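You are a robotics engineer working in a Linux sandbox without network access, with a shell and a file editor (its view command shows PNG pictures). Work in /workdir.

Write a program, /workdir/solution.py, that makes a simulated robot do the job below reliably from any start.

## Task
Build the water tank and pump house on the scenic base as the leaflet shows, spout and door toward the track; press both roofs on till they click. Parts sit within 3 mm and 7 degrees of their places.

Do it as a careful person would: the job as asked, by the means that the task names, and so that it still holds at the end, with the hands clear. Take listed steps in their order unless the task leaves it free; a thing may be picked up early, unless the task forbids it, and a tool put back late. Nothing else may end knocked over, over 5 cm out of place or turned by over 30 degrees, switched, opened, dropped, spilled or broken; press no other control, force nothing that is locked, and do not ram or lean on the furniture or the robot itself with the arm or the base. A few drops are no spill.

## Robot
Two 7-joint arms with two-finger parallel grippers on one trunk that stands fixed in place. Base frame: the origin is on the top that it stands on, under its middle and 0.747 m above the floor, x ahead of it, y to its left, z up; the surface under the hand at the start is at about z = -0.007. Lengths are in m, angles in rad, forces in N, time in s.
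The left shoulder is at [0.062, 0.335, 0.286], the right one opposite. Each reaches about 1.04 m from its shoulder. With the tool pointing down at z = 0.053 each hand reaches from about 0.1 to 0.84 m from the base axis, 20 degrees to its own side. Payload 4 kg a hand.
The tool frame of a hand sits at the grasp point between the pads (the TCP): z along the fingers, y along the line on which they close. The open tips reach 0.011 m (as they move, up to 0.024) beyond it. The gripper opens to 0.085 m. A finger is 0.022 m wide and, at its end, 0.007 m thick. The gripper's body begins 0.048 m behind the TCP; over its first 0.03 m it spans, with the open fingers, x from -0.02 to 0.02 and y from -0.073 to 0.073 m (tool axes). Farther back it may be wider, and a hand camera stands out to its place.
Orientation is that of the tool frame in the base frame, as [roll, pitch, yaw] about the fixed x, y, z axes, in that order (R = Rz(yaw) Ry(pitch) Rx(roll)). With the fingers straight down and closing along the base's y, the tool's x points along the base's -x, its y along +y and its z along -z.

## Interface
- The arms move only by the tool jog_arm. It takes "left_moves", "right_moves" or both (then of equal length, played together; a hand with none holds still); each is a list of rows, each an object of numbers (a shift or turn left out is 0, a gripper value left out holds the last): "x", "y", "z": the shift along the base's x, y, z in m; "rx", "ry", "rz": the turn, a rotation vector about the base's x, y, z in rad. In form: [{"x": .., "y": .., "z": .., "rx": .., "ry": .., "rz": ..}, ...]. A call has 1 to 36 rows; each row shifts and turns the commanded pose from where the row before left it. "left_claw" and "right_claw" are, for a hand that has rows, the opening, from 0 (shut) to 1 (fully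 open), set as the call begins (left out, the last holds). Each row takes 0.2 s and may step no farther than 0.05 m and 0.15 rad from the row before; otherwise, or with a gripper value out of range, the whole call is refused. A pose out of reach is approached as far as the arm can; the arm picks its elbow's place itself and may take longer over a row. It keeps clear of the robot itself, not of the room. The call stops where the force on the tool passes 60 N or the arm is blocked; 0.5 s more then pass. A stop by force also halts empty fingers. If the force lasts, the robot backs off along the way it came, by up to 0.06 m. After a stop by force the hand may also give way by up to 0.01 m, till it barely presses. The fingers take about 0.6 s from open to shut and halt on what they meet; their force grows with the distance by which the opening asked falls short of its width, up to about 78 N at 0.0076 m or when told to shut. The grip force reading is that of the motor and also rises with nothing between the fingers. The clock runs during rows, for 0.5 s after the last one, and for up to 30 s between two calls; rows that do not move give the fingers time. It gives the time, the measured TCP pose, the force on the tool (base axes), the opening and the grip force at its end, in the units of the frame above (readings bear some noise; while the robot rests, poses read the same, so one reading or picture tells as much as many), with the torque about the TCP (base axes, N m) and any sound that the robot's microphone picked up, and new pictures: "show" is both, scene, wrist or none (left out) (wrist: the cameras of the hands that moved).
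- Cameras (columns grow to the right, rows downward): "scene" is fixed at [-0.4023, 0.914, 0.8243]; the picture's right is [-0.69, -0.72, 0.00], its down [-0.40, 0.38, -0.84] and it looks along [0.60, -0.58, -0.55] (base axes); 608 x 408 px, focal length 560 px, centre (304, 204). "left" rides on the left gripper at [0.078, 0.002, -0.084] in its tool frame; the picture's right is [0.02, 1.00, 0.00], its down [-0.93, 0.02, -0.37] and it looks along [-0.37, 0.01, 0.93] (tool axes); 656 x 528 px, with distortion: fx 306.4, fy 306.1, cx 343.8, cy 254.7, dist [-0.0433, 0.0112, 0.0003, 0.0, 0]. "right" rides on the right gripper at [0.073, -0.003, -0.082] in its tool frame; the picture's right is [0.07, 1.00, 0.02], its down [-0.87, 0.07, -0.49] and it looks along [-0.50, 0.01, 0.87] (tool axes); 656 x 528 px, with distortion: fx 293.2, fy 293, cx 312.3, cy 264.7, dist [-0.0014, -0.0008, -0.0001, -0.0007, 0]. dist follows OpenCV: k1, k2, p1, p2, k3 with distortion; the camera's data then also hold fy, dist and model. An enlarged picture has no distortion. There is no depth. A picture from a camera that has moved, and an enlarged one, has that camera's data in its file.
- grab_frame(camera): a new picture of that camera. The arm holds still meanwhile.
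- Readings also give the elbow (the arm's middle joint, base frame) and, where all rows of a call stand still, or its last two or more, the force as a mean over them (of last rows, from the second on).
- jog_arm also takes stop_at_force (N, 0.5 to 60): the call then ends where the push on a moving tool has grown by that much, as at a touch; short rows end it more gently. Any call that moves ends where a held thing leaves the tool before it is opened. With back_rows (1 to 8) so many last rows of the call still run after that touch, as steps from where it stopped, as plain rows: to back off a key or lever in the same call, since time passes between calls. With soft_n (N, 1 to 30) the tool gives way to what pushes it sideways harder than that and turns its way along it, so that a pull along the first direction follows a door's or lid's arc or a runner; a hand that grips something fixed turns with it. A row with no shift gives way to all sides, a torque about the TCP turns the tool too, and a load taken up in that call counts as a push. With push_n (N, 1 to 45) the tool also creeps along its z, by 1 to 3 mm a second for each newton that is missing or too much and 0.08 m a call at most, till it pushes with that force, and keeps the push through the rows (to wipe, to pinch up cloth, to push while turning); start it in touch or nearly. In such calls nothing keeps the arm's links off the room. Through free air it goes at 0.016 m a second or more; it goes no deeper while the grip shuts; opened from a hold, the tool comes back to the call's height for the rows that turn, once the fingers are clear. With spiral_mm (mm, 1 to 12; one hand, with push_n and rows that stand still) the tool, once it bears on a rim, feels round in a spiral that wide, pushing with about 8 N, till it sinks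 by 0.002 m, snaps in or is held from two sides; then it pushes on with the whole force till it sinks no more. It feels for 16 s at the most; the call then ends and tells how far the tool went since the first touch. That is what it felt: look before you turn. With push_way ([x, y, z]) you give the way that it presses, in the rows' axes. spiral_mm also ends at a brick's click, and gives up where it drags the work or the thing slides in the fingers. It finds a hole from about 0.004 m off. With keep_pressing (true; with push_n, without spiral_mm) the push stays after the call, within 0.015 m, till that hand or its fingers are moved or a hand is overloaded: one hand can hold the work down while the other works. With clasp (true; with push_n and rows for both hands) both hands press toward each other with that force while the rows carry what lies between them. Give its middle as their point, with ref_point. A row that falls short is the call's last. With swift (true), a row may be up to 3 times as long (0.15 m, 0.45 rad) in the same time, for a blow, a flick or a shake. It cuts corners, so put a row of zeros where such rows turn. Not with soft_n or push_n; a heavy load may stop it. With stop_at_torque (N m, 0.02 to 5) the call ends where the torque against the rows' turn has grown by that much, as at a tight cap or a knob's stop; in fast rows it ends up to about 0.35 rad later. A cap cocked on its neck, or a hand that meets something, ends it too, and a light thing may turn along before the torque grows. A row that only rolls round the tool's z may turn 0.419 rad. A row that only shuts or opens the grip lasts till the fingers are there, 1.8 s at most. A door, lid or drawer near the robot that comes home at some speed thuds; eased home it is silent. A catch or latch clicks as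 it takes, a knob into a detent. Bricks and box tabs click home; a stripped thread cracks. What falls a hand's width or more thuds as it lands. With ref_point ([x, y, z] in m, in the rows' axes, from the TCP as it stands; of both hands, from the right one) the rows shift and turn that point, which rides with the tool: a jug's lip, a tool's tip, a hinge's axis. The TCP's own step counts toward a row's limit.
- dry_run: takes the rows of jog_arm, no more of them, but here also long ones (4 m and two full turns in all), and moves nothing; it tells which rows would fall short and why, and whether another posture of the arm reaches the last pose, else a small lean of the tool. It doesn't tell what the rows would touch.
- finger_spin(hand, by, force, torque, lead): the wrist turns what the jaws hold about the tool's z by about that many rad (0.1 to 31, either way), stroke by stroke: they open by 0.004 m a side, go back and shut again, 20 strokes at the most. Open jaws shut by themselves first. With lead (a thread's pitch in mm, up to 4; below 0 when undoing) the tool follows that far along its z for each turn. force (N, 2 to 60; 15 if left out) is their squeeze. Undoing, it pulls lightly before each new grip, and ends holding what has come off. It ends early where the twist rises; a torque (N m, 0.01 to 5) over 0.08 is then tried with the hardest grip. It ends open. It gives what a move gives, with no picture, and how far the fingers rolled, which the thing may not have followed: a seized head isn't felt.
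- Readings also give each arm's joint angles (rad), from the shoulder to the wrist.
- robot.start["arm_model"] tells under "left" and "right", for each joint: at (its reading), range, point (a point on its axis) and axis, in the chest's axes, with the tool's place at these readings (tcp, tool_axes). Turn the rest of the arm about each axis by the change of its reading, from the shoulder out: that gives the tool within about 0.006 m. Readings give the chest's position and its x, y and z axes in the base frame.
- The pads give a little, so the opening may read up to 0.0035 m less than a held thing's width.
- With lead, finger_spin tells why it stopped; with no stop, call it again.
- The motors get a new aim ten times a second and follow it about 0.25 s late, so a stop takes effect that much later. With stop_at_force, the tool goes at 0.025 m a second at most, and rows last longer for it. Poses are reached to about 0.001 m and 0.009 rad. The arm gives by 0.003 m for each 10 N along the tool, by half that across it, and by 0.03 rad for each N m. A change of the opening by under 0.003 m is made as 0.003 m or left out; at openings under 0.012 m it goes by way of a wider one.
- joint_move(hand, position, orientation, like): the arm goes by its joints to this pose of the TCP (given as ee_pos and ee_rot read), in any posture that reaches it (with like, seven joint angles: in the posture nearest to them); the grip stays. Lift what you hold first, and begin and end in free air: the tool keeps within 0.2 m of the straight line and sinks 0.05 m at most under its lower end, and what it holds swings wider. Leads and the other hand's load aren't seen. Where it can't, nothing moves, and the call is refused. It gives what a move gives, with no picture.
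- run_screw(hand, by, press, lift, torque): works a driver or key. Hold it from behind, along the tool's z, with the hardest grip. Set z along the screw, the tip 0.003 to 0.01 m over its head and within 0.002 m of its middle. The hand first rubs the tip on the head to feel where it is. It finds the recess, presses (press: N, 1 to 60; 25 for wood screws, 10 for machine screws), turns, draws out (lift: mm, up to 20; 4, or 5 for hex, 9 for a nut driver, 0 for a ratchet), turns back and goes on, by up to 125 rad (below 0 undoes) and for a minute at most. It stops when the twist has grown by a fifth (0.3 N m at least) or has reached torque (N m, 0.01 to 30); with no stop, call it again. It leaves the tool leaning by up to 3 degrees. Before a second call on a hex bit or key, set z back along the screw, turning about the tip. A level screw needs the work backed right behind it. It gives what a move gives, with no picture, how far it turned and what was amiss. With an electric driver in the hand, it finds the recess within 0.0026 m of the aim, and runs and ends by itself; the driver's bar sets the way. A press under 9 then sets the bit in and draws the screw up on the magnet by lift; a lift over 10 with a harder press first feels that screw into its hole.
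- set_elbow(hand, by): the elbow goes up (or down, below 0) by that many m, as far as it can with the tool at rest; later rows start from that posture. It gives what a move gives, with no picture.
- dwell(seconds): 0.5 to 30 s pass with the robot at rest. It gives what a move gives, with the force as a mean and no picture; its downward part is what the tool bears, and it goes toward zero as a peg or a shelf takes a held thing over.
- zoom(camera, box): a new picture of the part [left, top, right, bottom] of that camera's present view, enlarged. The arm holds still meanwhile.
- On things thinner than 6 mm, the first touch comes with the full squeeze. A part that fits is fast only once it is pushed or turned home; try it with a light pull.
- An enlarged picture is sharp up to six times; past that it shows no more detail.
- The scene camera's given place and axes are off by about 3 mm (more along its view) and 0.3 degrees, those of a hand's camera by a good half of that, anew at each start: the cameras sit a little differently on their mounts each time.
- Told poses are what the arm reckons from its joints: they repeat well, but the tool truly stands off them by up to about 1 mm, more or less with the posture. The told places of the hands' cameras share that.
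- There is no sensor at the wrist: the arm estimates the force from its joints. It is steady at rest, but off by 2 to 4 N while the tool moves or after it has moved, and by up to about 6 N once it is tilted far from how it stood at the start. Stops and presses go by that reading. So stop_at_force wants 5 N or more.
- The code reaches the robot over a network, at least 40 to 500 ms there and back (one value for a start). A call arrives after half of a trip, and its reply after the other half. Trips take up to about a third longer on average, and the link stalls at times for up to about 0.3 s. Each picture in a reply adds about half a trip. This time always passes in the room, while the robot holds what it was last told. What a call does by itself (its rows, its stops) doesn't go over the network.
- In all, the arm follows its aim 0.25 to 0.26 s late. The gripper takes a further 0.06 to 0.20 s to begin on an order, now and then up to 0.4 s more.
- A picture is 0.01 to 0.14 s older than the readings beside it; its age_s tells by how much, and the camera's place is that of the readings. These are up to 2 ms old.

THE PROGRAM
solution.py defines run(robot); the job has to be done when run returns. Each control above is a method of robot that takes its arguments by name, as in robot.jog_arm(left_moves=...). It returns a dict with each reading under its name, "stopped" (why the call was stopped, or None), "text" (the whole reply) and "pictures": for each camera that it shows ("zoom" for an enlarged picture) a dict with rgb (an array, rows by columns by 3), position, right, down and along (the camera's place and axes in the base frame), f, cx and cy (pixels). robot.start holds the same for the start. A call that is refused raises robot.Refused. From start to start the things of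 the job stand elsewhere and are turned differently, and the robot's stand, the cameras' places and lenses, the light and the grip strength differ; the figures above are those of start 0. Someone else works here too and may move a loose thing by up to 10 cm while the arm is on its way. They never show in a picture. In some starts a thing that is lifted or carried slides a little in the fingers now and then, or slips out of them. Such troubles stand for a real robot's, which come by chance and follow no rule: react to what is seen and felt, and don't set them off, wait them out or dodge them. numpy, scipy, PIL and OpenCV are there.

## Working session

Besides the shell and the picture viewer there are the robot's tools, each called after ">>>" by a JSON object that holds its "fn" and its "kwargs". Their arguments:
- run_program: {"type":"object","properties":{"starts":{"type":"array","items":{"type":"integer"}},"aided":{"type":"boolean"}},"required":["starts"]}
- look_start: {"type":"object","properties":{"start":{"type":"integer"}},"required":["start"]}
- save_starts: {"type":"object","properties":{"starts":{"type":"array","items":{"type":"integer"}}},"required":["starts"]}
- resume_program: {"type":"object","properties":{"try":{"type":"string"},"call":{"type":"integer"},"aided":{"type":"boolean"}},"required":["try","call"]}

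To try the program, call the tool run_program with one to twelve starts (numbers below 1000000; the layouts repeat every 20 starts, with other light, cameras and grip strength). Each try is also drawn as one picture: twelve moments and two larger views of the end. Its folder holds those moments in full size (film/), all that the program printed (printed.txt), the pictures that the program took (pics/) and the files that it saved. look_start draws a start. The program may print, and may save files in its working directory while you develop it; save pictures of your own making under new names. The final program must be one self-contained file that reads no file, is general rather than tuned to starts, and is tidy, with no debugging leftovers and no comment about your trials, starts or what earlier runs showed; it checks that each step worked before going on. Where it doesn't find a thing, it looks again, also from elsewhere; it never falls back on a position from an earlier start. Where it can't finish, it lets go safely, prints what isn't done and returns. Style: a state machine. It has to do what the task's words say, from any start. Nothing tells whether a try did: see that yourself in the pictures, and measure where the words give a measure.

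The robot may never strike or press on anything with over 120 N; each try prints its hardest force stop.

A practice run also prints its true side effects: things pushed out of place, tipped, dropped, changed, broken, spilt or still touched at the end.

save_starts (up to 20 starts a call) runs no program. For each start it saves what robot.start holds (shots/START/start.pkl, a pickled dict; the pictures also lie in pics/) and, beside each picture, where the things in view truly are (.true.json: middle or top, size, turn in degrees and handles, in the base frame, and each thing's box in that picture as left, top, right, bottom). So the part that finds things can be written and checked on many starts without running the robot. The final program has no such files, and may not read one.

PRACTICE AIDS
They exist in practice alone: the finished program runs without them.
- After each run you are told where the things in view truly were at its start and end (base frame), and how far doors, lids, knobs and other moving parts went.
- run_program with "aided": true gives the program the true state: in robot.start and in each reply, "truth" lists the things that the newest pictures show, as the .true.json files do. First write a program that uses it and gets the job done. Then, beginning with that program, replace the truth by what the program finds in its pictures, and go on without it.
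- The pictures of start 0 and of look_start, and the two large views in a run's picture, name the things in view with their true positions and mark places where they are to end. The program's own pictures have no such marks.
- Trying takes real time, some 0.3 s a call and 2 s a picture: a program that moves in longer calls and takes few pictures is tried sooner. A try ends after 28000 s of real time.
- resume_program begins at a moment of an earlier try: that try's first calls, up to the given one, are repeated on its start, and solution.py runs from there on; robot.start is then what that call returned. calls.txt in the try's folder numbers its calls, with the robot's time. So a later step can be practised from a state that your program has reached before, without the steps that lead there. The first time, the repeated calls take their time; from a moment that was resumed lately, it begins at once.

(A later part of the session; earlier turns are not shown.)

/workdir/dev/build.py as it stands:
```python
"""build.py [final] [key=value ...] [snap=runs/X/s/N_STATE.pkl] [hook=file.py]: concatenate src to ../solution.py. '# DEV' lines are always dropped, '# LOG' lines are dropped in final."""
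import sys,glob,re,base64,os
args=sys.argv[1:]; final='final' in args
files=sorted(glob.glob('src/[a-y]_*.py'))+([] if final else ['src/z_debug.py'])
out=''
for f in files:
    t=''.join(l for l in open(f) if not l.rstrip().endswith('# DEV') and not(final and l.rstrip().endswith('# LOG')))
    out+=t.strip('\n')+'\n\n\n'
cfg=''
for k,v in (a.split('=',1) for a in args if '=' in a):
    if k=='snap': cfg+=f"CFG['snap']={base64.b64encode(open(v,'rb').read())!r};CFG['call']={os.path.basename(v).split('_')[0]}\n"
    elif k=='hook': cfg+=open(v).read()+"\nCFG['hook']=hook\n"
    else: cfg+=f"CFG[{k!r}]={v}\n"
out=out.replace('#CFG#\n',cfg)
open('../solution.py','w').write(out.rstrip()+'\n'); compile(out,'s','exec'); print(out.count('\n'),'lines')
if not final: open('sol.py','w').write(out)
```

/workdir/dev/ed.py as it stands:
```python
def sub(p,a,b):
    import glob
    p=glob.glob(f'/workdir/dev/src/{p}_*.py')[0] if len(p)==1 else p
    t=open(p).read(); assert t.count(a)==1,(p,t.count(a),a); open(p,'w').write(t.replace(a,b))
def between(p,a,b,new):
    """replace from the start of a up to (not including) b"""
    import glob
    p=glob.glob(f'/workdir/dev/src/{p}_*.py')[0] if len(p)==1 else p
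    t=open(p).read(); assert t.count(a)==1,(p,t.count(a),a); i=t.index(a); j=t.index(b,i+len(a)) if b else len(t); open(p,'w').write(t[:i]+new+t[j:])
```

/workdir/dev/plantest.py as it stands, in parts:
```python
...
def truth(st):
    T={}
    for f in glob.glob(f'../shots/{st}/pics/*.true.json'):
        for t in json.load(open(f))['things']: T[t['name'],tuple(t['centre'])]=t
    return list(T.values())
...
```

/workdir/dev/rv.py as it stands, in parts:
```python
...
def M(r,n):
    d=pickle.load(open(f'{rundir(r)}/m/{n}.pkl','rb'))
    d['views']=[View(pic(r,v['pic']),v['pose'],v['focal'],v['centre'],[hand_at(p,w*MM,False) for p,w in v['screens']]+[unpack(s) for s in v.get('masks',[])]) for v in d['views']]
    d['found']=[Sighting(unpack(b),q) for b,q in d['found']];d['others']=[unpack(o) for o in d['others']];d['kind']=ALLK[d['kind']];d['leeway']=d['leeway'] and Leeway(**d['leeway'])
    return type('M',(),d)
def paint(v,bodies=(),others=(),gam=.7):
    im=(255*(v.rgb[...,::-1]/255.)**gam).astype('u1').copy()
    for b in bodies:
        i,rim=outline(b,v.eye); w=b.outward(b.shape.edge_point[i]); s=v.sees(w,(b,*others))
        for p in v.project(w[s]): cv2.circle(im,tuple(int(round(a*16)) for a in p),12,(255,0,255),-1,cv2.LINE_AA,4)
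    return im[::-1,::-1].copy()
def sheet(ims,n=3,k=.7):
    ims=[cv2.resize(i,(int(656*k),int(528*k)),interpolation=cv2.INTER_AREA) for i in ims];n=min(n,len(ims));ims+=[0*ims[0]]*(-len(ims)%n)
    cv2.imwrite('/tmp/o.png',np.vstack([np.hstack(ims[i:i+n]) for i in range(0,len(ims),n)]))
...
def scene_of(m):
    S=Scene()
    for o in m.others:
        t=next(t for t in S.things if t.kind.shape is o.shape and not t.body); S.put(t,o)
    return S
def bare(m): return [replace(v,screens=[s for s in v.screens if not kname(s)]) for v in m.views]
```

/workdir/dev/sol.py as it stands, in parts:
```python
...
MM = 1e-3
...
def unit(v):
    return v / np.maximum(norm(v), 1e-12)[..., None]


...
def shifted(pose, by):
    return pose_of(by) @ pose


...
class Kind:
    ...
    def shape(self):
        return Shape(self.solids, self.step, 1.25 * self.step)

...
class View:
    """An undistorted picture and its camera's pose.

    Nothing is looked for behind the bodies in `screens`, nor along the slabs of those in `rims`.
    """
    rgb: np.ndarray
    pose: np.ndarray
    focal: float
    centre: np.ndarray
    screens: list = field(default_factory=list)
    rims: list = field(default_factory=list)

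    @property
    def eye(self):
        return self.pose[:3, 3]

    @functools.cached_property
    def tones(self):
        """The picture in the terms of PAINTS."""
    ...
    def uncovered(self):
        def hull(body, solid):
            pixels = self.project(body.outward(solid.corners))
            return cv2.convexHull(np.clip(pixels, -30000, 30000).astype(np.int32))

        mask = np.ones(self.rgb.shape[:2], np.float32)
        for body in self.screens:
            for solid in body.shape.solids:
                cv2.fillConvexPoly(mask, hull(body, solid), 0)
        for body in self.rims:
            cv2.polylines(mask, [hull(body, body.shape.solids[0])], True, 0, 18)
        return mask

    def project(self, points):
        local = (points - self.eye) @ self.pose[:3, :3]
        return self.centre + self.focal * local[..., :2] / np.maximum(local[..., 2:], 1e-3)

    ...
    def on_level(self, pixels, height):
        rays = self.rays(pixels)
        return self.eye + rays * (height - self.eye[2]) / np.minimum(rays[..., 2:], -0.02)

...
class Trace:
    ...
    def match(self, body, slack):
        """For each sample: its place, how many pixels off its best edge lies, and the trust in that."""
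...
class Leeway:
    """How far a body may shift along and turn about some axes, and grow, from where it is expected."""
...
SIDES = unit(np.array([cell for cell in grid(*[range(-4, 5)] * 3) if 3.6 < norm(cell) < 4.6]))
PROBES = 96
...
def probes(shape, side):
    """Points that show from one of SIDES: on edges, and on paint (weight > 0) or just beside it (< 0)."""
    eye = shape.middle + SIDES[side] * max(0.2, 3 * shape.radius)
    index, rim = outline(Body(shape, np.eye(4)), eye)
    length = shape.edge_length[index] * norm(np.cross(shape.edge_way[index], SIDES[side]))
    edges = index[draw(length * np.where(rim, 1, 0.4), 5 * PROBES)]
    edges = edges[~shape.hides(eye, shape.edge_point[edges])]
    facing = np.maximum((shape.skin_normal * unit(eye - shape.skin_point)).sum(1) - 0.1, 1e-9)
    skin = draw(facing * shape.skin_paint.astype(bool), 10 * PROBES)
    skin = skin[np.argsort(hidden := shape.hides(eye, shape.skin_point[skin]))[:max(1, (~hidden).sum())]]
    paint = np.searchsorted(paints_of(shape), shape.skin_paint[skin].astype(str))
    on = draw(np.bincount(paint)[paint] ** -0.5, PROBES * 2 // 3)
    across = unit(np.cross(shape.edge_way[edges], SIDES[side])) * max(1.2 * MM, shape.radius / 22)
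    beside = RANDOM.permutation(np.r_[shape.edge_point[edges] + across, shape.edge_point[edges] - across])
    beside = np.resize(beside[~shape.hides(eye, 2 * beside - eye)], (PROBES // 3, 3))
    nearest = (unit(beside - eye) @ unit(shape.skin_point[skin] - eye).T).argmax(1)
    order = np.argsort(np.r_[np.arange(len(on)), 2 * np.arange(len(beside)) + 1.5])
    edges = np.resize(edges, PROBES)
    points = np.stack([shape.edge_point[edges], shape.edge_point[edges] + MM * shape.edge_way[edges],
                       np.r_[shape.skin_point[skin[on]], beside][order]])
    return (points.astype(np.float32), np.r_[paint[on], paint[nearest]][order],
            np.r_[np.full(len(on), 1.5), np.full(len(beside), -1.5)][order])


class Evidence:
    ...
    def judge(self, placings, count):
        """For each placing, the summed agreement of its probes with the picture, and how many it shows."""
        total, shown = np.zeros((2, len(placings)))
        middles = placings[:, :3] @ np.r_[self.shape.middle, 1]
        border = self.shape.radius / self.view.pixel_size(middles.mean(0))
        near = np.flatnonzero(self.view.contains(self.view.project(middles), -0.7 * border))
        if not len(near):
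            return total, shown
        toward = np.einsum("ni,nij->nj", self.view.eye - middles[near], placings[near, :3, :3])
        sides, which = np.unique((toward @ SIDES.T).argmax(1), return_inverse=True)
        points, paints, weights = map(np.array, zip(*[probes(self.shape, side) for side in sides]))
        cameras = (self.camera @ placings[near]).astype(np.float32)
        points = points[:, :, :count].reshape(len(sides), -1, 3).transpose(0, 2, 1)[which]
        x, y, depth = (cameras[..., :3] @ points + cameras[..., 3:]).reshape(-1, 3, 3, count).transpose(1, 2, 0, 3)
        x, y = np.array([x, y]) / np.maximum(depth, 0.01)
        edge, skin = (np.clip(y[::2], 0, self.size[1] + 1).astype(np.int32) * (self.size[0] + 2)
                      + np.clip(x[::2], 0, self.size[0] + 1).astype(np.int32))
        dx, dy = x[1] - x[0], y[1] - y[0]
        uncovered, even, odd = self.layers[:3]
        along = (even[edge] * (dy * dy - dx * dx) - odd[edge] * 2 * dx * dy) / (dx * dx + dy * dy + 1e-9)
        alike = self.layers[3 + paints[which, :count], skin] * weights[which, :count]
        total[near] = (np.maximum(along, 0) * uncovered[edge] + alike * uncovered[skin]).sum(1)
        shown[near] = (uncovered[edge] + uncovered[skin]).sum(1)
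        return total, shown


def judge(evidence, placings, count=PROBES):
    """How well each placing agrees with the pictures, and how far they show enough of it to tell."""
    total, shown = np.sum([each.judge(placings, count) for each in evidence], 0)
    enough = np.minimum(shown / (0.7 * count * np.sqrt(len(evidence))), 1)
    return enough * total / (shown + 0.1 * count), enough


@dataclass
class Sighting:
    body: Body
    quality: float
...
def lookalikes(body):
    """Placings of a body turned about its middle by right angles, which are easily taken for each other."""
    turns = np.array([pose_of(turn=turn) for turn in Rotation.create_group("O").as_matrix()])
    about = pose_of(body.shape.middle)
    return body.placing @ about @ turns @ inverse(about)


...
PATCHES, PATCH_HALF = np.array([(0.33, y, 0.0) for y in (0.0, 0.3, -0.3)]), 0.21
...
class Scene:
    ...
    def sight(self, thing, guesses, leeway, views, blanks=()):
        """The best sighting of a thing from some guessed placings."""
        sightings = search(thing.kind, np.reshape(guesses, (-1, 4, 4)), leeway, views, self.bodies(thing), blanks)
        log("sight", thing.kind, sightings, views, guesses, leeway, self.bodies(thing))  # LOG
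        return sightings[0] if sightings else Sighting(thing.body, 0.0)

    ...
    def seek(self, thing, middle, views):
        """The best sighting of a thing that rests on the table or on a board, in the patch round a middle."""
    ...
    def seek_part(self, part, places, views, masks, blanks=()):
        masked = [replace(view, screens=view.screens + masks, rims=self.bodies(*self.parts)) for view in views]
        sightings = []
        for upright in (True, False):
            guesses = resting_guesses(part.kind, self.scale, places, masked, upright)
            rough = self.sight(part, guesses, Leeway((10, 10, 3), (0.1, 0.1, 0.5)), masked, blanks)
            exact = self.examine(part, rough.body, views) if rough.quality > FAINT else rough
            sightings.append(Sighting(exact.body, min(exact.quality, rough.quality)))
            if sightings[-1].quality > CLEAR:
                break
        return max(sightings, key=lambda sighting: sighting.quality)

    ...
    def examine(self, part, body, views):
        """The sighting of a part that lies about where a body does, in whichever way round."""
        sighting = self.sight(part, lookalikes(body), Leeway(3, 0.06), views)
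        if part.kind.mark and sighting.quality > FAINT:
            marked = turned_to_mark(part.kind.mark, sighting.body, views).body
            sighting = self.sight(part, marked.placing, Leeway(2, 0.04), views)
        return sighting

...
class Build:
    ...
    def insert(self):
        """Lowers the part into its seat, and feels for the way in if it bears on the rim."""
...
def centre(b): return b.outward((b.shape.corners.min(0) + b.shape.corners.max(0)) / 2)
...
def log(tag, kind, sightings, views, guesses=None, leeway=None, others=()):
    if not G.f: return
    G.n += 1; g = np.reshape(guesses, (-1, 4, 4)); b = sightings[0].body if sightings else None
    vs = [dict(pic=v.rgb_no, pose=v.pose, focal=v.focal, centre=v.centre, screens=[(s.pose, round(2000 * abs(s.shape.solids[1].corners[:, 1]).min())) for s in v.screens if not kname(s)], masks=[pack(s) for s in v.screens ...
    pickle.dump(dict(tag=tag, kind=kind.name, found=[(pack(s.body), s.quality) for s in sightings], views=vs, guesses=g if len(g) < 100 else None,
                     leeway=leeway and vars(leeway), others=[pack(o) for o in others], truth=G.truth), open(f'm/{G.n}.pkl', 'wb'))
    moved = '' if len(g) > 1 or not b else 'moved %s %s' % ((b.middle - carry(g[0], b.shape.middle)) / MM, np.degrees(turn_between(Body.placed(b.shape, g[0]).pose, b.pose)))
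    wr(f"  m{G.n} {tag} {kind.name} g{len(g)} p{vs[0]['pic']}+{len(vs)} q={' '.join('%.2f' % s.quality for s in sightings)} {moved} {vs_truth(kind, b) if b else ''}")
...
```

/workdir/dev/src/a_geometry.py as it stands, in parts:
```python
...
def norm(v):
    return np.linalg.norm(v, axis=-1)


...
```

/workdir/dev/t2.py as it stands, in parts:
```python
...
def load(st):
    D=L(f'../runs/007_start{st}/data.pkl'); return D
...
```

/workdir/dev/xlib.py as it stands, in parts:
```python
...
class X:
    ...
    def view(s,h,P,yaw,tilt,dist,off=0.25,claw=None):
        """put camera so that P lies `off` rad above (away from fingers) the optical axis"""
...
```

View /tmp/o.png

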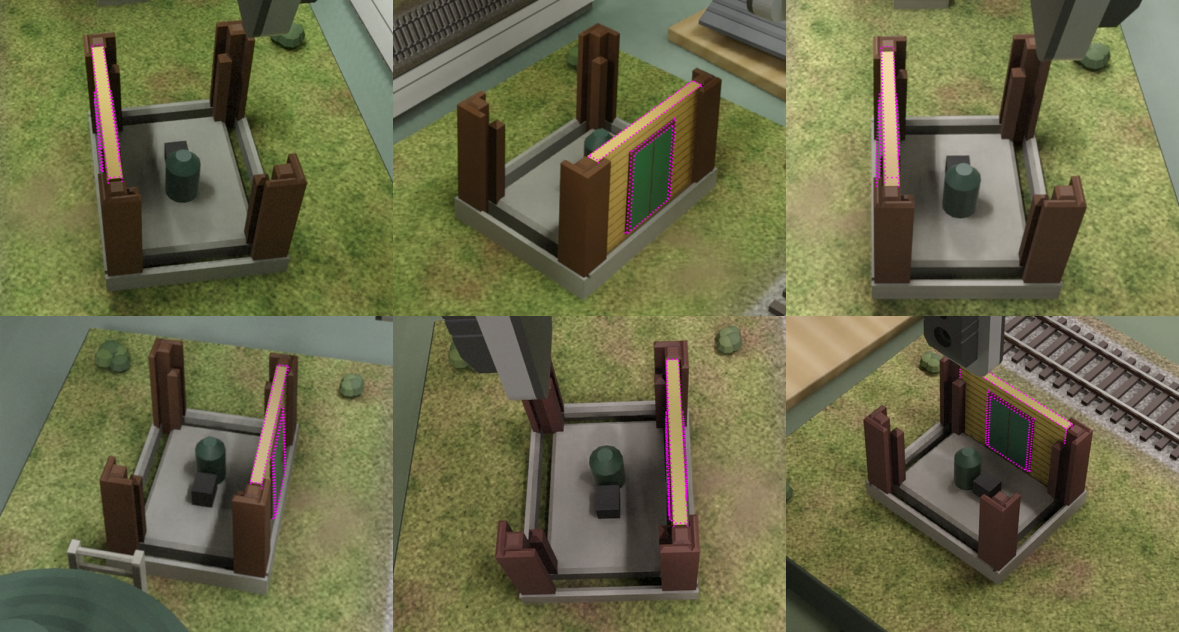

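```bash
cd /workdir/dev; python build.py verbose=1; cat > /tmp/y.py <<'EOF'
import sys; sys.path.insert(0,'/workdir/dev')
from rv import *
import re,collections
res=collections.defaultdict(list)
for r in sorted(glob.glob('/workdir/runs/01[12]_*')):
    for l in open(r+'/log.txt'):
        if l[0]!=' ': st=l.split()[0]
        x=re.match(r'  m(\d+) sight (.*) g1 .*moved \[(.*)\] \[(.*)\] err .* yaw (\S+)',l)
        if x and st in('ALIGN','CARRY') and x[2]!='scenic base': res[x[2]].append((float(x[4].split()[2]),float(x[5])))
for k,v in res.items(): v=np.array(v);print(k,len(v),'moved',v[:,0].std().round(2),np.sort(abs(v[:,0]))[-4:],'err',v[:,1].std().round(2),np.sort(abs(v[:,1]))[-4:])
EOF
python /tmp/y.py; cd ../runs/012_start15; grep -n -E '^(CARRY|RECOVER|PLAN|INSPECT)' log.txt | sed -n 7,24p; awk '/^INSPECT.*platform/{p=1} /^TAKE.*platform/{exit} p' log.txt | grep -v '^    ' | cut -c1-150
```

```text
2144 lines
pipe casing 25 moved 0.32 [0.5 0.5 0.6 0.8] err 0.41 [0.6 0.6 0.7 0.9]
timber frame 53 moved 0.14 [0.3 0.3 0.3 0.4] err 0.3 [0.5 0.5 0.8 0.8]
tank platform 28 moved 0.17 [0.2 0.2 0.3 0.7] err 0.32 [0.5 0.6 0.6 0.7]
water tank 29 moved 2.13 [1.6 3.5 7.  7.9] err 26.03 [  1.8   7.2  50.1 135.1]
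round roof 26 moved 1.07 [1.6 1.8 2.3 3.4] err 5.34 [10.  10.2 10.2 10.8]
ladder 27 moved 0.25 [0.5 0.5 0.5 0.9] err 0.29 [0.4 0.4 0.5 0.6]
door wall 24 moved 0.44 [0.5 0.5 1.3 1.5] err 0.32 [0.4 0.4 0.5 1.1]
two-window wall 23 moved 0.65 [1.  1.1 1.5 1.8] err 0.5 [0.6 0.7 0.8 1.6]
end wall 51 moved 0.82 [1.6 1.7 2.7 3.2] err 0.99 [1.8 2.8 2.8 3.3]
gabled roof 23 moved 0.13 [0.2 0.2 0.3 0.3] err 0.32 [0.5 0.5 0.6 0.7]
chimney 25 moved 0.33 [0.5 0.6 0.6 0.7] err 0.4 [0.6 0.6 0.7 0.7]
159:INSPECT call 130 t=225 real=451 timber frame
167:PLAN call 139 t=243 real=467 timber frame
177:CARRY call 148 t=260 real=485 timber frame
180:RECOVER call 150 t=267 real=494 timber frame
183:CARRY call 152 t=271 real=498 timber frame
185:RECOVER call 153 t=272 real=501 timber frame
188:CARRY call 155 t=276 real=506 timber frame
214:INSPECT call 173 t=297 real=538 tank platform
222:PLAN call 182 t=312 real=553 tank platform
223:RECOVER call 182 t=312 real=580 tank platform
226:INSPECT call 184 t=344 real=598 tank platform
236:PLAN call 191 t=353 real=611 tank platform
237:RECOVER call 191 t=353 real=640 tank platform
240:INSPECT call 193 t=388 real=659 tank platform
248:PLAN call 200 t=394 real=670 tank platform
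258:CARRY call 209 t=418 real=694 tank platform
285:INSPECT call 228 t=450 real=737 water tank
298:PLAN call 239 t=478 real=761 water tank
INSPECT call 173 t=297 real=538 tank platform
  m86 sight tank platform g24 p58+2 q=0.56 0.53 0.50  err [ -1.8   1.3 -10.1] yaw -0.3 tilt 1/0
  m87 sight tank platform g1 p58+2 q=0.51 0.50 0.50 0.50 moved [-0.4  0.3 -0.6] [-0.1  0.4  0.2] err [ -2.2   1.6 -10.7] yaw -0.1 tilt 1/0
  m88 sight water tank g1 p60+1 q=0.83 0.83 0.83 moved [-1.   0.7 -0.2] [-0.   0.  -0.3] err [0.  0.5 0.1] yaw 0.2 tilt 0/0
PLAN call 182 t=312 real=553 tank platform
RECOVER call 182 t=312 real=580 tank platform
CHOOSE call 184 t=344 real=598 tank platform
INSPECT call 184 t=344 real=598 tank platform
  m89 sight tank platform g24 p61+2 q=0.53 0.50 0.49  err [-1.7 -1.2 -8.3] yaw -89.9 tilt 2/0
  m90 sight tank platform g1 p61+2 q=0.49 0.49 0.48 0.43 moved [-1.9 -0.8  1.3] [ 2.2 -0.5 -0. ] err [-3.5 -2.  -7. ] yaw 0.0 tilt 4/0
  m91 sight scenic base g1 p63+1 q=0.65 0.65 0.65 0.65 moved [ 1.7 -0.8  0.5] [-0.  -0.   0.4] err [ 0.8 -1.  -0.1] yaw 0.4 tilt 0/0
  m92 sight tank parts board g1 p63+1 q=0.73 0.68 moved [1.9 0.7 1.2] [-0.   0.  -0.1] err [ 0.   0.3 -0.3] yaw 0.2 tilt 0/0
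  m93 sight water tank g1 p63+1 q=0.87 0.87 0.87 0.87 moved [ 0.9 -0.8  0.3] [ 0.  -0.   1.2] err [ 1.1 -0.4  0.4] yaw 1.3 tilt 0/0
  m94 sight round roof g1 p63+1 q=0.55 0.55 0.55 0.55 moved [ 1.7 -1.4 -0. ] [ 0.  -0.  -0.2] err [ 0.1 -2.1 -0.6] yaw 6.5 tilt 1/0
  m95 sight ladder g1 p63+1 q=0.42 0.42 0.41 moved [-1.3 -3.3  0.5] [-0. -0. -3.] err [-2.4 -6.9 -4.3] yaw -0.8 tilt 0/0
PLAN call 191 t=353 real=611 tank platform
RECOVER call 191 t=353 real=640 tank platform
CHOOSE call 193 t=388 real=659 tank platform
INSPECT call 193 t=388 real=659 tank platform
  m96 sight tank platform g24 p64+2 q=0.49 0.48 0.46  err [ 1.1 -0.6 -4. ] yaw -0.4 tilt 6/0
  m97 sight tank platform g1 p64+2 q=0.52 0.52 0.52 0.52 moved [-0.   0.  -0.1] [-0.   0.1  0.1] err [ 1.1 -0.6 -4. ] yaw -0.4 tilt 6/0
  m98 sight tank parts board g1 p66+1 q=0.71 0.71 moved [ 0.5 -0.9  1.1] [ 0.   0.  -0.3] err [ 0.6 -0.6  0.8] yaw -0.0 tilt 0/0
  m99 sight water tank g1 p66+1 q=0.88 0.88 0.88 0.88 moved [-0.4  0.3  0. ] [-0.  -0.  -0.8] err [ 0.6 -0.1  0.5] yaw 0.6 tilt 0/0
  m100 sight ladder g1 p66+1 q=0.46 0.46 0.46 0.46 moved [-0.1  2.8  1.3] [ 0.  -0.   1.3] err [-2.6 -4.1 -3. ] yaw 0.5 tilt 0/0
PLAN call 200 t=394 real=670 tank platform
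  # l c4.1 w58+12 z5 o0 t0
```

```bash
cd /workdir/runs/012_start17; awk '/^INSPECT.*door wall/{p=1} /^CARRY.*two-w/{exit} /^CARRY/{p=0} /^INSPECT.*two-w/{p=1} p' log.txt | grep -v -E 'joi |parts board|gabled|end wall' | cut -c1-160
```

```text
INSPECT call 327 t=618 real=811 door wall
  m133 sight door wall g24 p100+2 q=0.72 0.72 0.72  err [-0.4  0.7 -1. ] yaw -0.3 tilt 0/0
  m135 sight two-window wall g1 p100+3 q=0.58 0.55 moved [-0.9 -1.7  0.3] [ 0.  -0.  -0.5] err [-0.3  0.1 -3.2] yaw -0.2 tilt 5/0
  m138 sight chimney g1 p100+3 q=0.66 0.66 0.66 moved [-0.8 -0.6 -0.2] [-0.   0.  -1.1] err [-0.1  0.7 -1.1] yaw -0.2 tilt 3/0
PLAN call 335 t=637 real=828 door wall
  # r c6.0 w4+5 z26 o1 t15
TAKE call 335 t=637 real=839 door wall
  m139 sight door wall g1 p103+1 q=0.69 0.69 0.69 0.69 moved [-0.6 -0.8  0.3] [ 0.   0.1 -0.4] err [-0.9 -0.  -0.6] yaw -0.8 tilt 0/0
    339 jog r  right_claw=0.11 -> [ 228.  -265.4   88.4] F[ 1.3 -0.2  1.1] w8.8 g0   
    340 jog r [ -5.7  -5.3 -23.9] stop_at_force=12.00 -> [ 221.4 -271.2   64.8] F[ 0.5 -1.6 -0.3] w8.8 g0   
    341 jog r [ -3.2  -2.7 -19.6] stop_at_force=8.00 -> [ 218.7 -274.    44.8] F[-0.5 -1.2 -0.2] w8.8 g0   
    342 jog r  right_claw=0.00 -> [ 218.7 -274.1   44.7] F[-0.5 -0.9  0.1] w4.0 g39   
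    344 jog r [ 0.  0. 40.] stop_at_force=12.00 -> [ 218.1 -273.7   84.4] F[-0.7 -0.9 -1.6] w4.0 g39   
INSPECT call 364 t=702 real=906 two-window wall
    366 jog r  right_claw=1.00 -> [ 333.4 -124.9   99.5] F[0.2 0.7 0.8] w85.2 g0   
  m148 sight two-window wall g24 p110+2 q=0.17 0.13 0.09  err [-11.1   2.5   5.1] yaw -67.9 tilt 93/76
RECOVER call 372 t=720 real=919 two-window wall
    374 jog r [ 0.  0. 28.]  -> [ 225.  -261.   200.1] F[ 0.7 -1.9 -0.5] w85.2 g0   
SURVEY call 374 t=725 real=921 two-window wall
  m149 sight two-window wall g30000 p112+8 q=0.43 0.38 0.36  err [  -0.6 -108.2   12.3] yaw 67.1 tilt 4/76
  m150 sight two-window wall g24 p112+8 q=0.37 0.37 0.32  err [  -3.7 -106.    13.5] yaw 66.0 tilt 3/76
  m151 sight two-window wall g30000 p112+8 q=0.39 0.37 0.26  err [  33.2 -108.6    1.1] yaw -27.8 tilt 44/76
  m152 sight two-window wall g24 p112+8 q=0.47 0.45 0.44  err [  33.6 -112.    -4.4] yaw -28.0 tilt 141/76
  m153 sight two-window wall g30000 p120+8 q=0.64 0.62 0.60  err [242.2 322.    2.7] yaw 84.5 tilt 1/76
  m154 sight two-window wall g24 p120+8 q=0.37 0.34 0.34  err [243.3 325.2  -0.7] yaw 34.0 tilt 92/76
  m155 sight two-window wall g30000 p120+8 q=0.39 0.38 0.35  err [ 78.7 468.3  17.7] yaw 28.3 tilt 93/76
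  m156 sight two-window wall g24 p120+8 q=0.40 0.40 0.39  err [ 78.4 468.5  16.2] yaw 2.6 tilt 91/76
  m157 sight two-window wall g30000 p120+8 q=0.53 0.43 0.25  err [106.9 256.9  24.3] yaw 18.3 tilt 4/76
  m158 sight two-window wall g24 p120+8 q=0.43 0.42 0.42  err [108.5 257.   23.6] yaw -72.8 tilt 90/76
  m159 sight two-window wall g30000 p120+8 q=0.51 0.50 0.44  err [ 90.4 261.9  27.7] yaw 41.7 tilt 85/76
  m160 sight two-window wall g24 p120+8 q=0.37 0.36 0.36  err [ 92.5 259.8  25.8] yaw 13.1 tilt 168/76
  m161 sight two-window wall g30000 p128+8 q=0.60 0.58 0.58  err [ 81.4 591.1   5.6] yaw -5.0 tilt 8/76
  m162 sight two-window wall g24 p128+8 q=0.58 0.56 0.54  err [ 81.4 591.1   5.5] yaw -5.0 tilt 8/76
  m163 sight two-window wall g30000 p128+8 q=0.58 0.58 0.48  err [ 82.2 591.    5.6] yaw -6.3 tilt 7/76
  m164 sight two-window wall g24 p128+8 q=0.58 0.54 0.52  err [ 81.7 590.   -1.3] yaw -5.3 tilt 9/76
CHOOSE call 411 t=787 real=1011 two-window wall
INSPECT call 411 t=787 real=1011 two-window wall
  m165 sight two-window wall g24 p136+2 q=0.30 0.30 0.28  err [ 85.2 588.2   0.9] yaw -8.3 tilt 4/76
RECOVER call 417 t=807 real=1025 two-window wall
    419 jog l [ 0.   0.  39.2]  -> [331.4 281.  200.2] F[-1.8 -2.6 -0.3] w85.2 g0   
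SURVEY call 419 t=812 real=1027 two-window wall
  m166 sight two-window wall g30000 p138+8 q=0.57 0.56 0.55  err [ 77.1 574.9  13.1] yaw -6.0 tilt 11/76
  m167 sight two-window wall g24 p138+8 q=0.56 0.55 0.51  err [ 80.4 574.   13.7] yaw -6.8 tilt 11/76
  m168 sight two-window wall g30000 p138+8 q=0.57 0.54 0.46  err [ 84.1 574.3   9.1] yaw -87.6 tilt 89/76
  m169 sight two-window wall g24 p138+8 q=0.58 0.57 0.57  err [ 85.5 573.   13.7] yaw -6.6 tilt 11/76
  m170 sight two-window wall g30000 p146+8 q=0.59 0.59 0.56  err [178.5 251.    2.9] yaw 83.9 tilt 0/76
  m171 sight two-window wall g24 p146+8 q=0.55 0.55 0.54  err [174.2 253.3   1.5] yaw 85.4 tilt 91/76
  m172 sight two-window wall g30000 p146+8 q=0.54 0.48 0.48  err [177.7 253.3   6.5] yaw 3.1 tilt 91/76
  m173 sight two-window wall g24 p146+8 q=0.55 0.54 0.54  err [174.1 253.1   5.3] yaw 69.7 tilt 91/76
  m174 sight two-window wall g30000 p146+8 q=0.53 0.52 0.34  err [143.6 287.4  25.1] yaw 85.7 tilt 2/76
  m175 sight two-window wall g24 p146+8 q=0.40 0.40 0.37  err [143.7 289.1  26.1] yaw 85.0 tilt 178/76
  m176 sight two-window wall g30000 p146+8 q=0.51 0.46 0.44  err [144.2 290.2  26.3] yaw 85.7 tilt 6/76
  m177 sight two-window wall g24 p146+8 q=0.41 0.39 0.37  err [140.9 291.1  27.1] yaw 89.3 tilt 6/76
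  m178 sight two-window wall g30000 p154+8 q=0.51 0.50 0.41  err [-19.1 -66.4  11.1] yaw 89.5 tilt 1/76
  m179 sight two-window wall g24 p154+8 q=0.46 0.46 0.42  err [-18.7 -62.3  13.9] yaw 4.9 tilt 90/76
  m180 sight two-window wall g30000 p154+8 q=0.57 0.52 0.48  err [-3.9  3.9 -7.4] yaw -1.1 tilt 78/76
  m181 sight two-window wall g24 p154+8 q=0.60 0.60 0.60  err [-3.9  3.9 -7.4] yaw -1.1 tilt 78/76
CHOOSE call 456 t=892 real=1128 two-window wall
INSPECT call 456 t=892 real=1128 two-window wall
  m182 sight two-window wall g24 p162+2 q=0.57 0.56 0.56  err [ 0.8  1.5 -4.5] yaw -0.1 tilt 77/76
  m185 sight chimney g1 p162+3 q=0.66 0.66 0.66 moved [-0.2 -0.5 -0.6] [ 0.  -0.   0.8] err [-0.3  0.1 -1.7] yaw 0.6 tilt 3/0
PLAN call 463 t=912 real=1143 two-window wall
  # r c11.0 w44+12 z36 o2 t105 HANDOVER
TAKE call 463 t=912 real=1154 two-window wall
  m186 sight two-window wall g1 p165+1 q=0.31 0.15 0.15 0.15 moved [-0.2  1.2  0.1] [ 0.  -0.2 -1. ] err [ 0.6  2.7 -4.4] yaw -1.1 tilt 77/76
RECOVER call 466 t=931 real=1165 two-window wall
    468 jog r [ 0.  0. 50.]  -> [ 258.4 -267.   110.3] F[ 1.1 -2.3  0.4] w85.2 g0   
CHOOSE call 468 t=936 real=1168 two-window wall
INSPECT call 468 t=936 real=1168 two-window wall
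  m187 sight two-window wall g24 p166+2 q=0.61 0.60  err [ 0.9  0.9 -1.2] yaw -0.8 tilt 76/76
  m188 sight scenic base g1 p168+1 q=0.72 0.72 0.72 0.72 moved [ 1.   0.7 -0.1] [-0.  -0.  -0.1] err [ 1.5  1.3 -0.1] yaw -0.0 tilt 0/0
  m191 sight chimney g1 p166+3 q=0.69 0.69 0.69 moved [ 0.   0.3 -0.4] [ 0.  -0.  -0.3] err [-0.3  0.5 -2. ] yaw 0.3 tilt 3/0
PLAN call 475 t=942 real=1180 two-window wall
  # r c11.0 w44+12 z25 o5 t90 HANDOVER
TAKE call 475 t=942 real=1193 two-window wall
  m192 sight two-window wall g1 p169+1 q=0.68 0.68 0.68 0.68 moved [-0.8 -0.7  0.9] [-0.2 -0.6  0.9] err [ 0.1  0.3 -0.3] yaw 0.1 tilt 76/76
    479 jog r  right_claw=0.63 -> [ 259.6 -273.5   64.5] F[ 0.1 -1.6  1.4] w53.2 g0   
    480 jog r [ -2.7  -6.4 -23.5] stop_at_force=12.00 -> [ 256.8 -279.8   40.7] F[ 0.6 -2.4  1.3] w53.2 g0   
    481 jog r [ -1.1  -4.9 -19.1] stop_at_force=8.00 -> [ 256.9 -284.6   21.9] F[ 0.8 -2.6  0.7] w53.2 g0   
    482 jog r  right_claw=0.43 -> [ 257.1 -284.7   23. ] F[ 1.3 -2.3  3.6] w41.6 g18   
    484 jog r [ 0.  0. 40.] stop_at_force=12.00 -> [ 256.4 -284.2   61.9] F[ 0.3  0.1 -0.1] w41.2 g17   
HAND_OVER call 484 t=976 real=1217 two-window wall
    REFUSED joint_move it found no way there; nothing moved
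  m193 sight two-window wall g1 p170+2 q=0.78 0.62 moved [-0.1  1.1 -1. ] [-0.7  1.7  0.9] err [-0.3  0.4  0.2] yaw 0.4 tilt 56/56
    494 jog l [  0.2   0.1 -14.8] stop_at_force=12.00 -> [325.8  94.8 325.5] F[-0.1 -0.2 -0.7] w85.2 g0   
    495 jog l [ 12.5 -35.1 -25.2] stop_at_force=12.00 -> [338.   59.3 300.5] F[-0.5  0.6 -1.4] w85.2 g0   
  m194 sight two-window wall g1 p172+1 q=0.66 0.66 0.66 0.65 moved [ 0.4  0.1 -0.3] [-0.6  0.2 -0.3] err [ 0.1  0.5 -0. ] yaw 0.2 tilt 56/56
    498 jog l  left_claw=0.19 -> [338.   59.4 300.6] F[-0.6  0.6 -1.3] w16.4 g0   
    499 jog l [  8.2 -19.3 -14.8] stop_at_force=12.00 -> [345.9  39.4 285. ] F[-0.3  1.1 -1.5] w16.4 g0   
    500 jog l [  5.8 -15.1 -10.3] stop_at_force=8.00 -> [351.5  24.5 275. ] F[-0.8 -0.1  0.3] w16.4 g0   
    501 jog l  left_claw=0.00 -> [351.5  24.4 275.3] F[-0.6 -0.1  0.7] w4.0 g40   
    503 jog r  right_claw=0.63 -> [357.8  -6.1 277.2] F[-2.1  0.   0.2] w53.2 g0   
    504 jog r [ -0.4 -26.4  36.4]  -> [357.6 -32.6 313.9] F[-1.4 -1.5  0.9] w53.2 g0   
    505 jog r [ -0.4 -26.4  36.4] stop_at_force=12.00 -> [356.8 -59.3 350.9] F[-1.8  2.2  1. ] w53.2 g0   
```

```bash
cd /workdir/dev; grep 'tank platform g' ../runs/012_start15/log.txt | head -12 | cut -c1-150; python rv.py 012_start15 m87 r012_start17 m139 m148 m182 m186 n4 k.6
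```

```text
  m10 sight tank platform g30000 p12+8 q=0.64 0.62 0.40  err [-2.4 -0.3 -6.1] yaw 89.8 tilt 2/0
  m11 sight tank platform g24 p12+8 q=0.63 0.62 0.61  err [-2.4 -0.3 -6.2] yaw 89.8 tilt 1/0
  m12 sight tank platform g1 p12+8 q=0.60 0.59 0.59 0.55 moved [-0.1  2.6 -2.4] [-0.1 -3.3 -0.7] err [-2.5  2.3 -8.6] yaw -0.8 tilt 3/0
  m86 sight tank platform g24 p58+2 q=0.56 0.53 0.50  err [ -1.8   1.3 -10.1] yaw -0.3 tilt 1/0
  m87 sight tank platform g1 p58+2 q=0.51 0.50 0.50 0.50 moved [-0.4  0.3 -0.6] [-0.1  0.4  0.2] err [ -2.2   1.6 -10.7] yaw -0.1 tilt 1/0
  m89 sight tank platform g24 p61+2 q=0.53 0.50 0.49  err [-1.7 -1.2 -8.3] yaw -89.9 tilt 2/0
  m90 sight tank platform g1 p61+2 q=0.49 0.49 0.48 0.43 moved [-1.9 -0.8  1.3] [ 2.2 -0.5 -0. ] err [-3.5 -2.  -7. ] yaw 0.0 tilt 4/0
  m96 sight tank platform g24 p64+2 q=0.49 0.48 0.46  err [ 1.1 -0.6 -4. ] yaw -0.4 tilt 6/0
  m97 sight tank platform g1 p64+2 q=0.52 0.52 0.52 0.52 moved [-0.   0.  -0.1] [-0.   0.1  0.1] err [ 1.1 -0.6 -4. ] yaw -0.4 tilt 6/0
  m101 sight tank platform g1 p67+1 q=0.43 0.41 0.39 0.38 moved [-1.5  0.8  1.2] [-1.   0.7  1. ] err [-0.4  0.2 -2.9] yaw 0.6 tilt 5/0
  m103 sight tank platform g1 p68+2 q=0.81 0.81 0.81 moved [-0.   0.   1.6] [-4.4  0.6 -0.7] err [-0.4 -0.6  0.1] yaw 0.6 tilt 5/5
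  m106 sight tank platform g1 p70+2 q=0.82 0.82 0.82 moved [ 0.2  0.  -0.5] [ 0.1  0.1 -0. ] err [-0.7  0.3 -0.4] yaw 0.2 tilt 0/0
```

View /tmp/o.png

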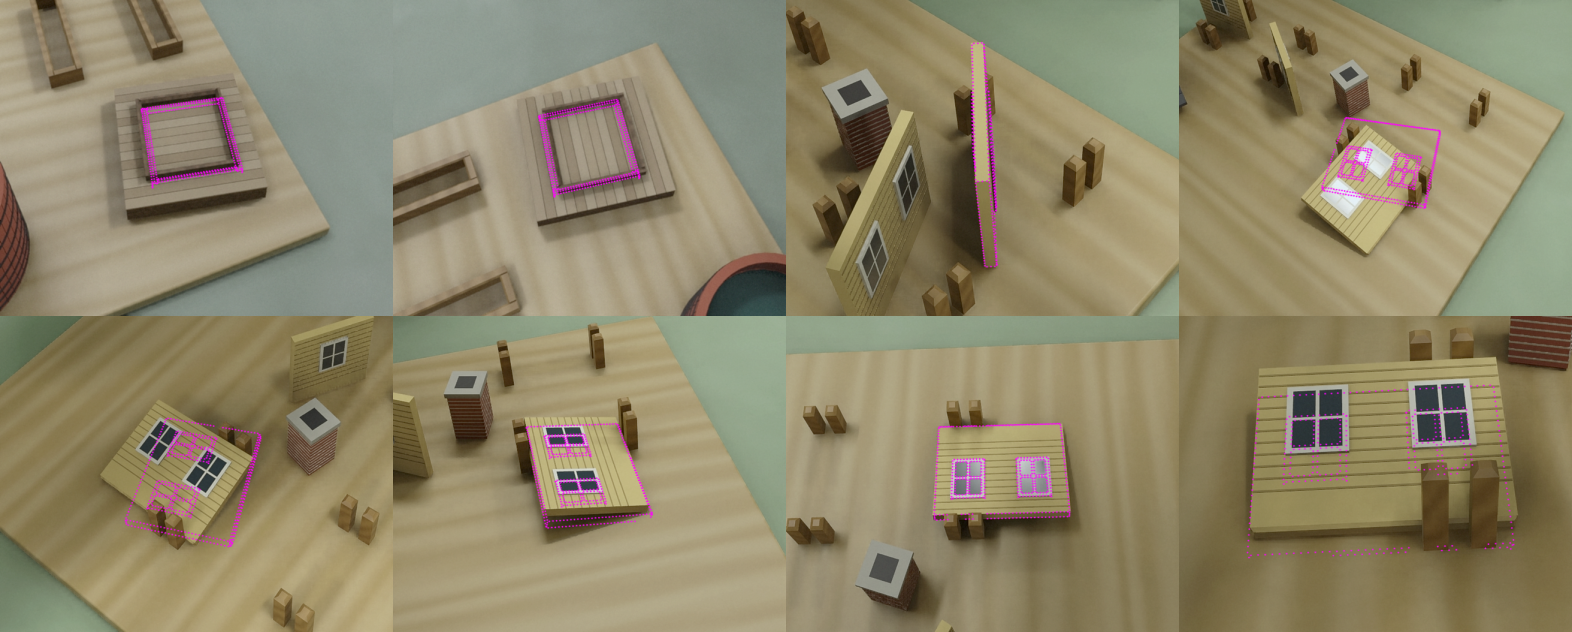

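```bash
cd /workdir/dev; cat >> rv.py <<'EOF'
def crops(r,ns,half=110):
    ims=[]
    for n in ns:
        m=M(r,n);b=m.found[0].body;done=[]
        for v in sorted(m.views,key=lambda v:norm(v.project(b.middle)-(328,264))):
            if any(norm(v.eye-e)<.01 for e in done): continue
            done.append(v.eye);im=paint(replace(v,rgb=(v.rgb*(.45+.55*v.uncovered[...,None])).astype('u1')),[b])[::-1,::-1];p=v.project(b.middle)
            im=cv2.warpAffine(im.copy(),np.array([[1,0,half-p[0]],[0,1,half*.8-p[1]]]),(2*half,int(1.6*half)))[::-1,::-1].copy();cv2.putText(im,f'{n} {m.found[0].quality:.2f}',(2,12),0,.4,(255,255,0));ims.append(im)
    return ims
EOF
python -c "
from rv import *
sheet(crops('012_start17',[153,157,161,170,174,178])+crops('012_start12',[35,41,133]),6,.4)"
```

```text
(no output)
```

View /tmp/o.png

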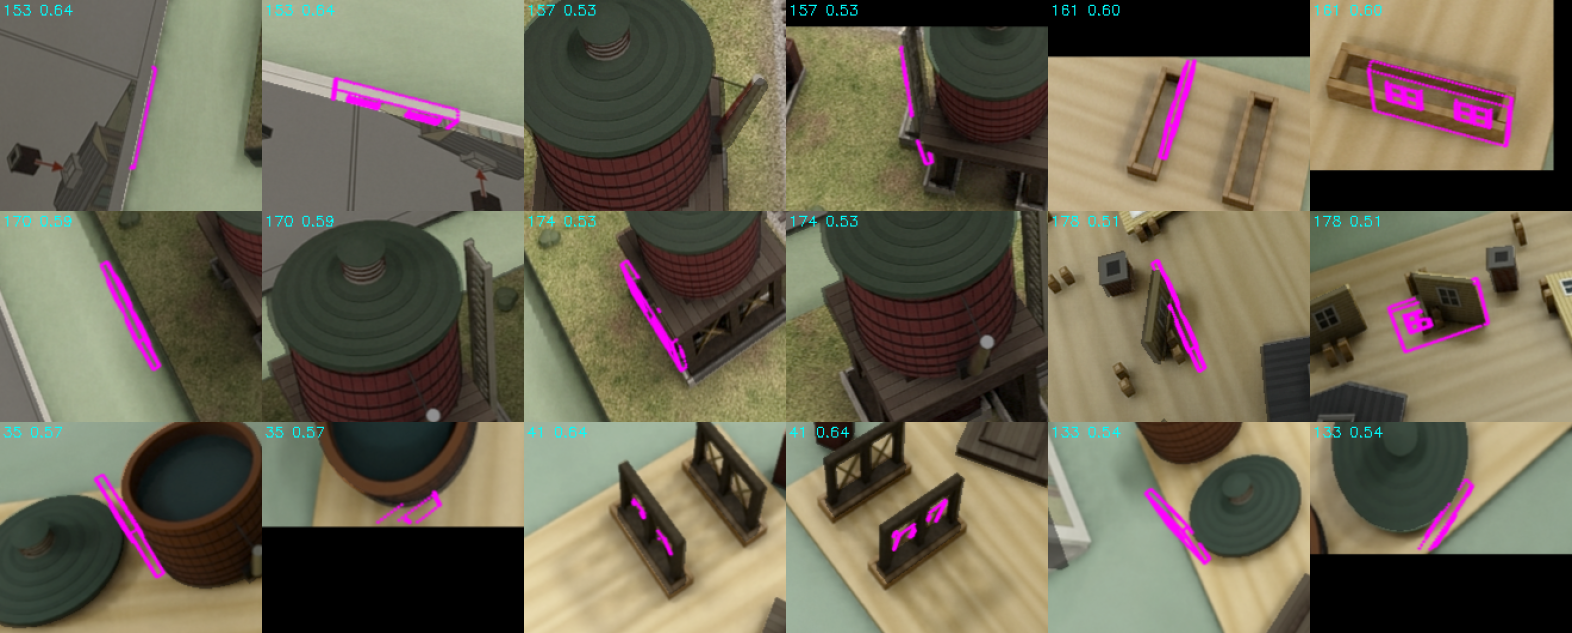

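```bash
cd /workdir/dev; cp sol.py /tmp/sol_old.py; cat > /tmp/e.py <<'EOF'
from ed import *
sub('d','''    """Points that show from one of SIDES: on edges, and on paint (weight > 0) or just beside it (< 0)."""''','''    """Points that show from one of SIDES: on edges, and on paint (weight > 0) or just beside it (< 0).

    The last result is how much that side tells: little, if the shape is seen edge-on.
    """''')
sub('d','''            np.r_[np.full(len(on), 1.5), np.full(len(beside), -1.5)][order])''','''            np.r_[np.full(len(on), 1.5), np.full(len(beside), -1.5)][order], np.clip(8 * facing.mean(), 0.35, 1))''')
sub('d','points, paints, weights = map(','points, paints, weights, telling = map(')
sub('d','''        total[near] = (np.maximum(along, 0) * uncovered[edge] + alike * uncovered[skin]).sum(1)
        shown[near] = (uncovered[edge] + uncovered[skin]).sum(1)''','''        total[near] = telling[which] * (np.maximum(along, 0) * uncovered[edge] + alike * uncovered[skin]).sum(1)
        shown[near] = telling[which] * (uncovered[edge] + uncovered[skin]).sum(1)''')
between('d','def judge(evidence, placings, count=PROBES):','    enough = np.minimum','''def judge(evidence, placings, count=PROBES):
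    """How well each placing agrees with the pictures, and how far they show enough of it to tell.

    Pictures from the same eye together count as one.
    """
    totals, showns = np.swapaxes([each.judge(placings, count) for each in evidence], 0, 1)
    eyes = [each.view.eye for each in evidence]
    shares = showns / ((cdist(eyes, eyes) < 2 * MM) @ showns + 1e-9)
    total, shown = (shares * totals).sum(0), (shares * showns).sum(0)
''')
sub('c','''    Nothing is looked for behind the bodies in `screens`, nor along the slabs of those in `rims`.''','''    Nothing is looked for behind the bodies in `screens`, nor on the rims and fittings of the `slabs`.''')
sub('c','    rims: list','    slabs: list')
sub('c','''        for body in self.screens:
            for solid in body.shape.solids:
                cv2.fillConvexPoly(mask, hull(body, solid), 0)
        for body in self.rims:''','''        for body in self.screens + self.slabs:
            for solid in body.shape.solids:
                if body in self.screens or solid.radius < 50 * MM:
                    cv2.fillConvexPoly(mask, hull(body, solid), 0)
        for body in self.slabs:''')
sub('f','rims=self.bodies','slabs=self.bodies')
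sub('f','''        sighting = self.sight(part, lookalikes(body), Leeway(3, 0.06), views)
''','''        sights = np.unique(np.round([unit(view.eye - body.middle) for view in views], 2), axis=0)
        nearer = [shifted(body.placing, by * MM * sight) for sight in sights for by in (-8, -4, 3, 6, 9, 12)]
        sighting = self.sight(part, [*lookalikes(body), *nearer], Leeway(3, 0.06), views)
''')
EOF
PYTHONPATH=. python /tmp/e.py; python build.py verbose=1; cat > bench2.py <<'EOF'
"""bench2.py k n: Scene.seek on saved surveys (share k of n); prints old/new quality and error"""
from rv import *
import re
K,N=int(sys.argv[1]),int(sys.argv[2]);jobs=[]
for r in sorted(glob.glob('/workdir/runs/'+(sys.argv[3] if len(sys.argv)>3 else '01[12]_*'))):
    seen=set()
    for l in open(r+'/log.txt'):
        x=re.match(r'  m(\d+) sight (.*) g30000 p(\d+)',l)
        if x and 'board' not in x[2] and 'base' not in x[2]:
            key=(x[2],x[3],len(pickle.load(open(f'{r}/m/{x[1]}.pkl','rb'))['others']))
            if key not in seen: seen.add(key);jobs.append((r,x[1]))
for r,n in jobs[K::N]:
    m=M(r,n);S=scene_of(m);k=m.kind;V=bare(m);mid=np.mean([v.on_level(np.array([328.,264]),0) for v in V],0);P=PATCHES[norm(PATCHES-mid).argmin()]
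    th=next(t for t in S.parts if t.kind is k and not t.body)
    T=[t for t in m.truth.get(k.name,[]) if all(norm(centre(o)-t['centre'])>.008 for o in m.others if o.shape is k.shape)]
    s=S.seek(th,P,V);there=any(abs(t['centre']-P)[:2].max()<.2 for t in T)
    e=min([norm(centre(s.body)-t['centre'])/MM for t in T if s.body],default=999)
    print(r[14:],n,k.name.replace(' ','_'),int(there),'%.2f %.1f'%(s.quality,e),flush=True)
EOF
export OMP_NUM_THREADS=1 OPENBLAS_NUM_THREADS=1; (python bench2.py 0 2 > /tmp/b0.txt 2>&1 & python bench2.py 1 2 > /tmp/b1.txt 2>&1; wait); cat > /tmp/bs.py <<'EOF'
import collections,numpy as np
R=[l.split() for f in('/tmp/b0.txt','/tmp/b1.txt') for l in open(f)];T=collections.defaultdict(list);F=collections.defaultdict(list)
for r,n,k,th,q,e in R:
    if float(e)<3.5: T[k].append(float(q))
    else:
        F[k].append(float(q))
        if th=='1': print('MISS',r,n,k,q,e)
for k in T: print(k,len(T[k]),sorted(T[k])[:4],'false',sorted(F[k])[-6:])
EOF
python /tmp/bs.py
```

```text
2156 lines
MISS 011_start14 28 two-window_wall 0.52 51.7
MISS 011_start8 10 tank_platform 0.71 3.6
MISS 011_start8 18 timber_frame 0.70 3.5
MISS 012_start17 24 door_wall 0.67 4.7
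MISS 012_start17 29 end_wall 0.70 4.7
MISS 012_start2 7 water_tank 0.86 5.1
MISS 012_start5 24 door_wall 0.68 3.5
MISS 012_start5 75 timber_frame 0.42 20.6
MISS 011_start14 10 tank_platform 0.67 3.6
MISS 011_start4 10 tank_platform 0.72 4.9
MISS 011_start8 7 water_tank 0.80 3.5
MISS 011_start8 16 timber_frame 0.69 3.5
MISS 011_start9 10 tank_platform 0.75 3.7
MISS 012_start15 10 tank_platform 0.54 93.6
MISS 012_start15 29 ladder 1.00 5.2
MISS 012_start17 13 gabled_roof 0.80 3.8
MISS 012_start17 26 two-window_wall 0.67 6.0
MISS 012_start17 31 end_wall 0.60 4.7
MISS 012_start17 149 two-window_wall 0.58 7.5
MISS 012_start5 71 timber_frame 0.46 9.7
water_tank 10 [0.77, 0.78, 0.8, 0.81] false [0.8, 0.86]
gabled_roof 12 [0.74, 0.75, 0.76, 0.77] false [0.32, 0.35, 0.8]
timber_frame 22 [0.5, 0.54, 0.66, 0.66] false [0.42, 0.46, 0.69, 0.7]
pipe_casing 12 [0.75, 0.77, 0.79, 0.84] false []
end_wall 28 [0.5, 0.55, 0.56, 0.58] false [0.36, 0.37, 0.44, 0.46, 0.6, 0.7]
two-window_wall 11 [0.54, 0.68, 0.68, 0.68] false [0.37, 0.41, 0.44, 0.52, 0.58, 0.67]
door_wall 11 [0.62, 0.67, 0.73, 0.73] false [0.67, 0.68]
tank_platform 7 [0.66, 0.69, 0.71, 0.74] false [0.54, 0.67, 0.71, 0.72, 0.75]
round_roof 12 [0.64, 0.67, 0.77, 0.77] false [0.38]
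chimney 12 [0.57, 0.62, 0.67, 0.69] false []
ladder 1 [0.38] false [0.45, 1.0]
```

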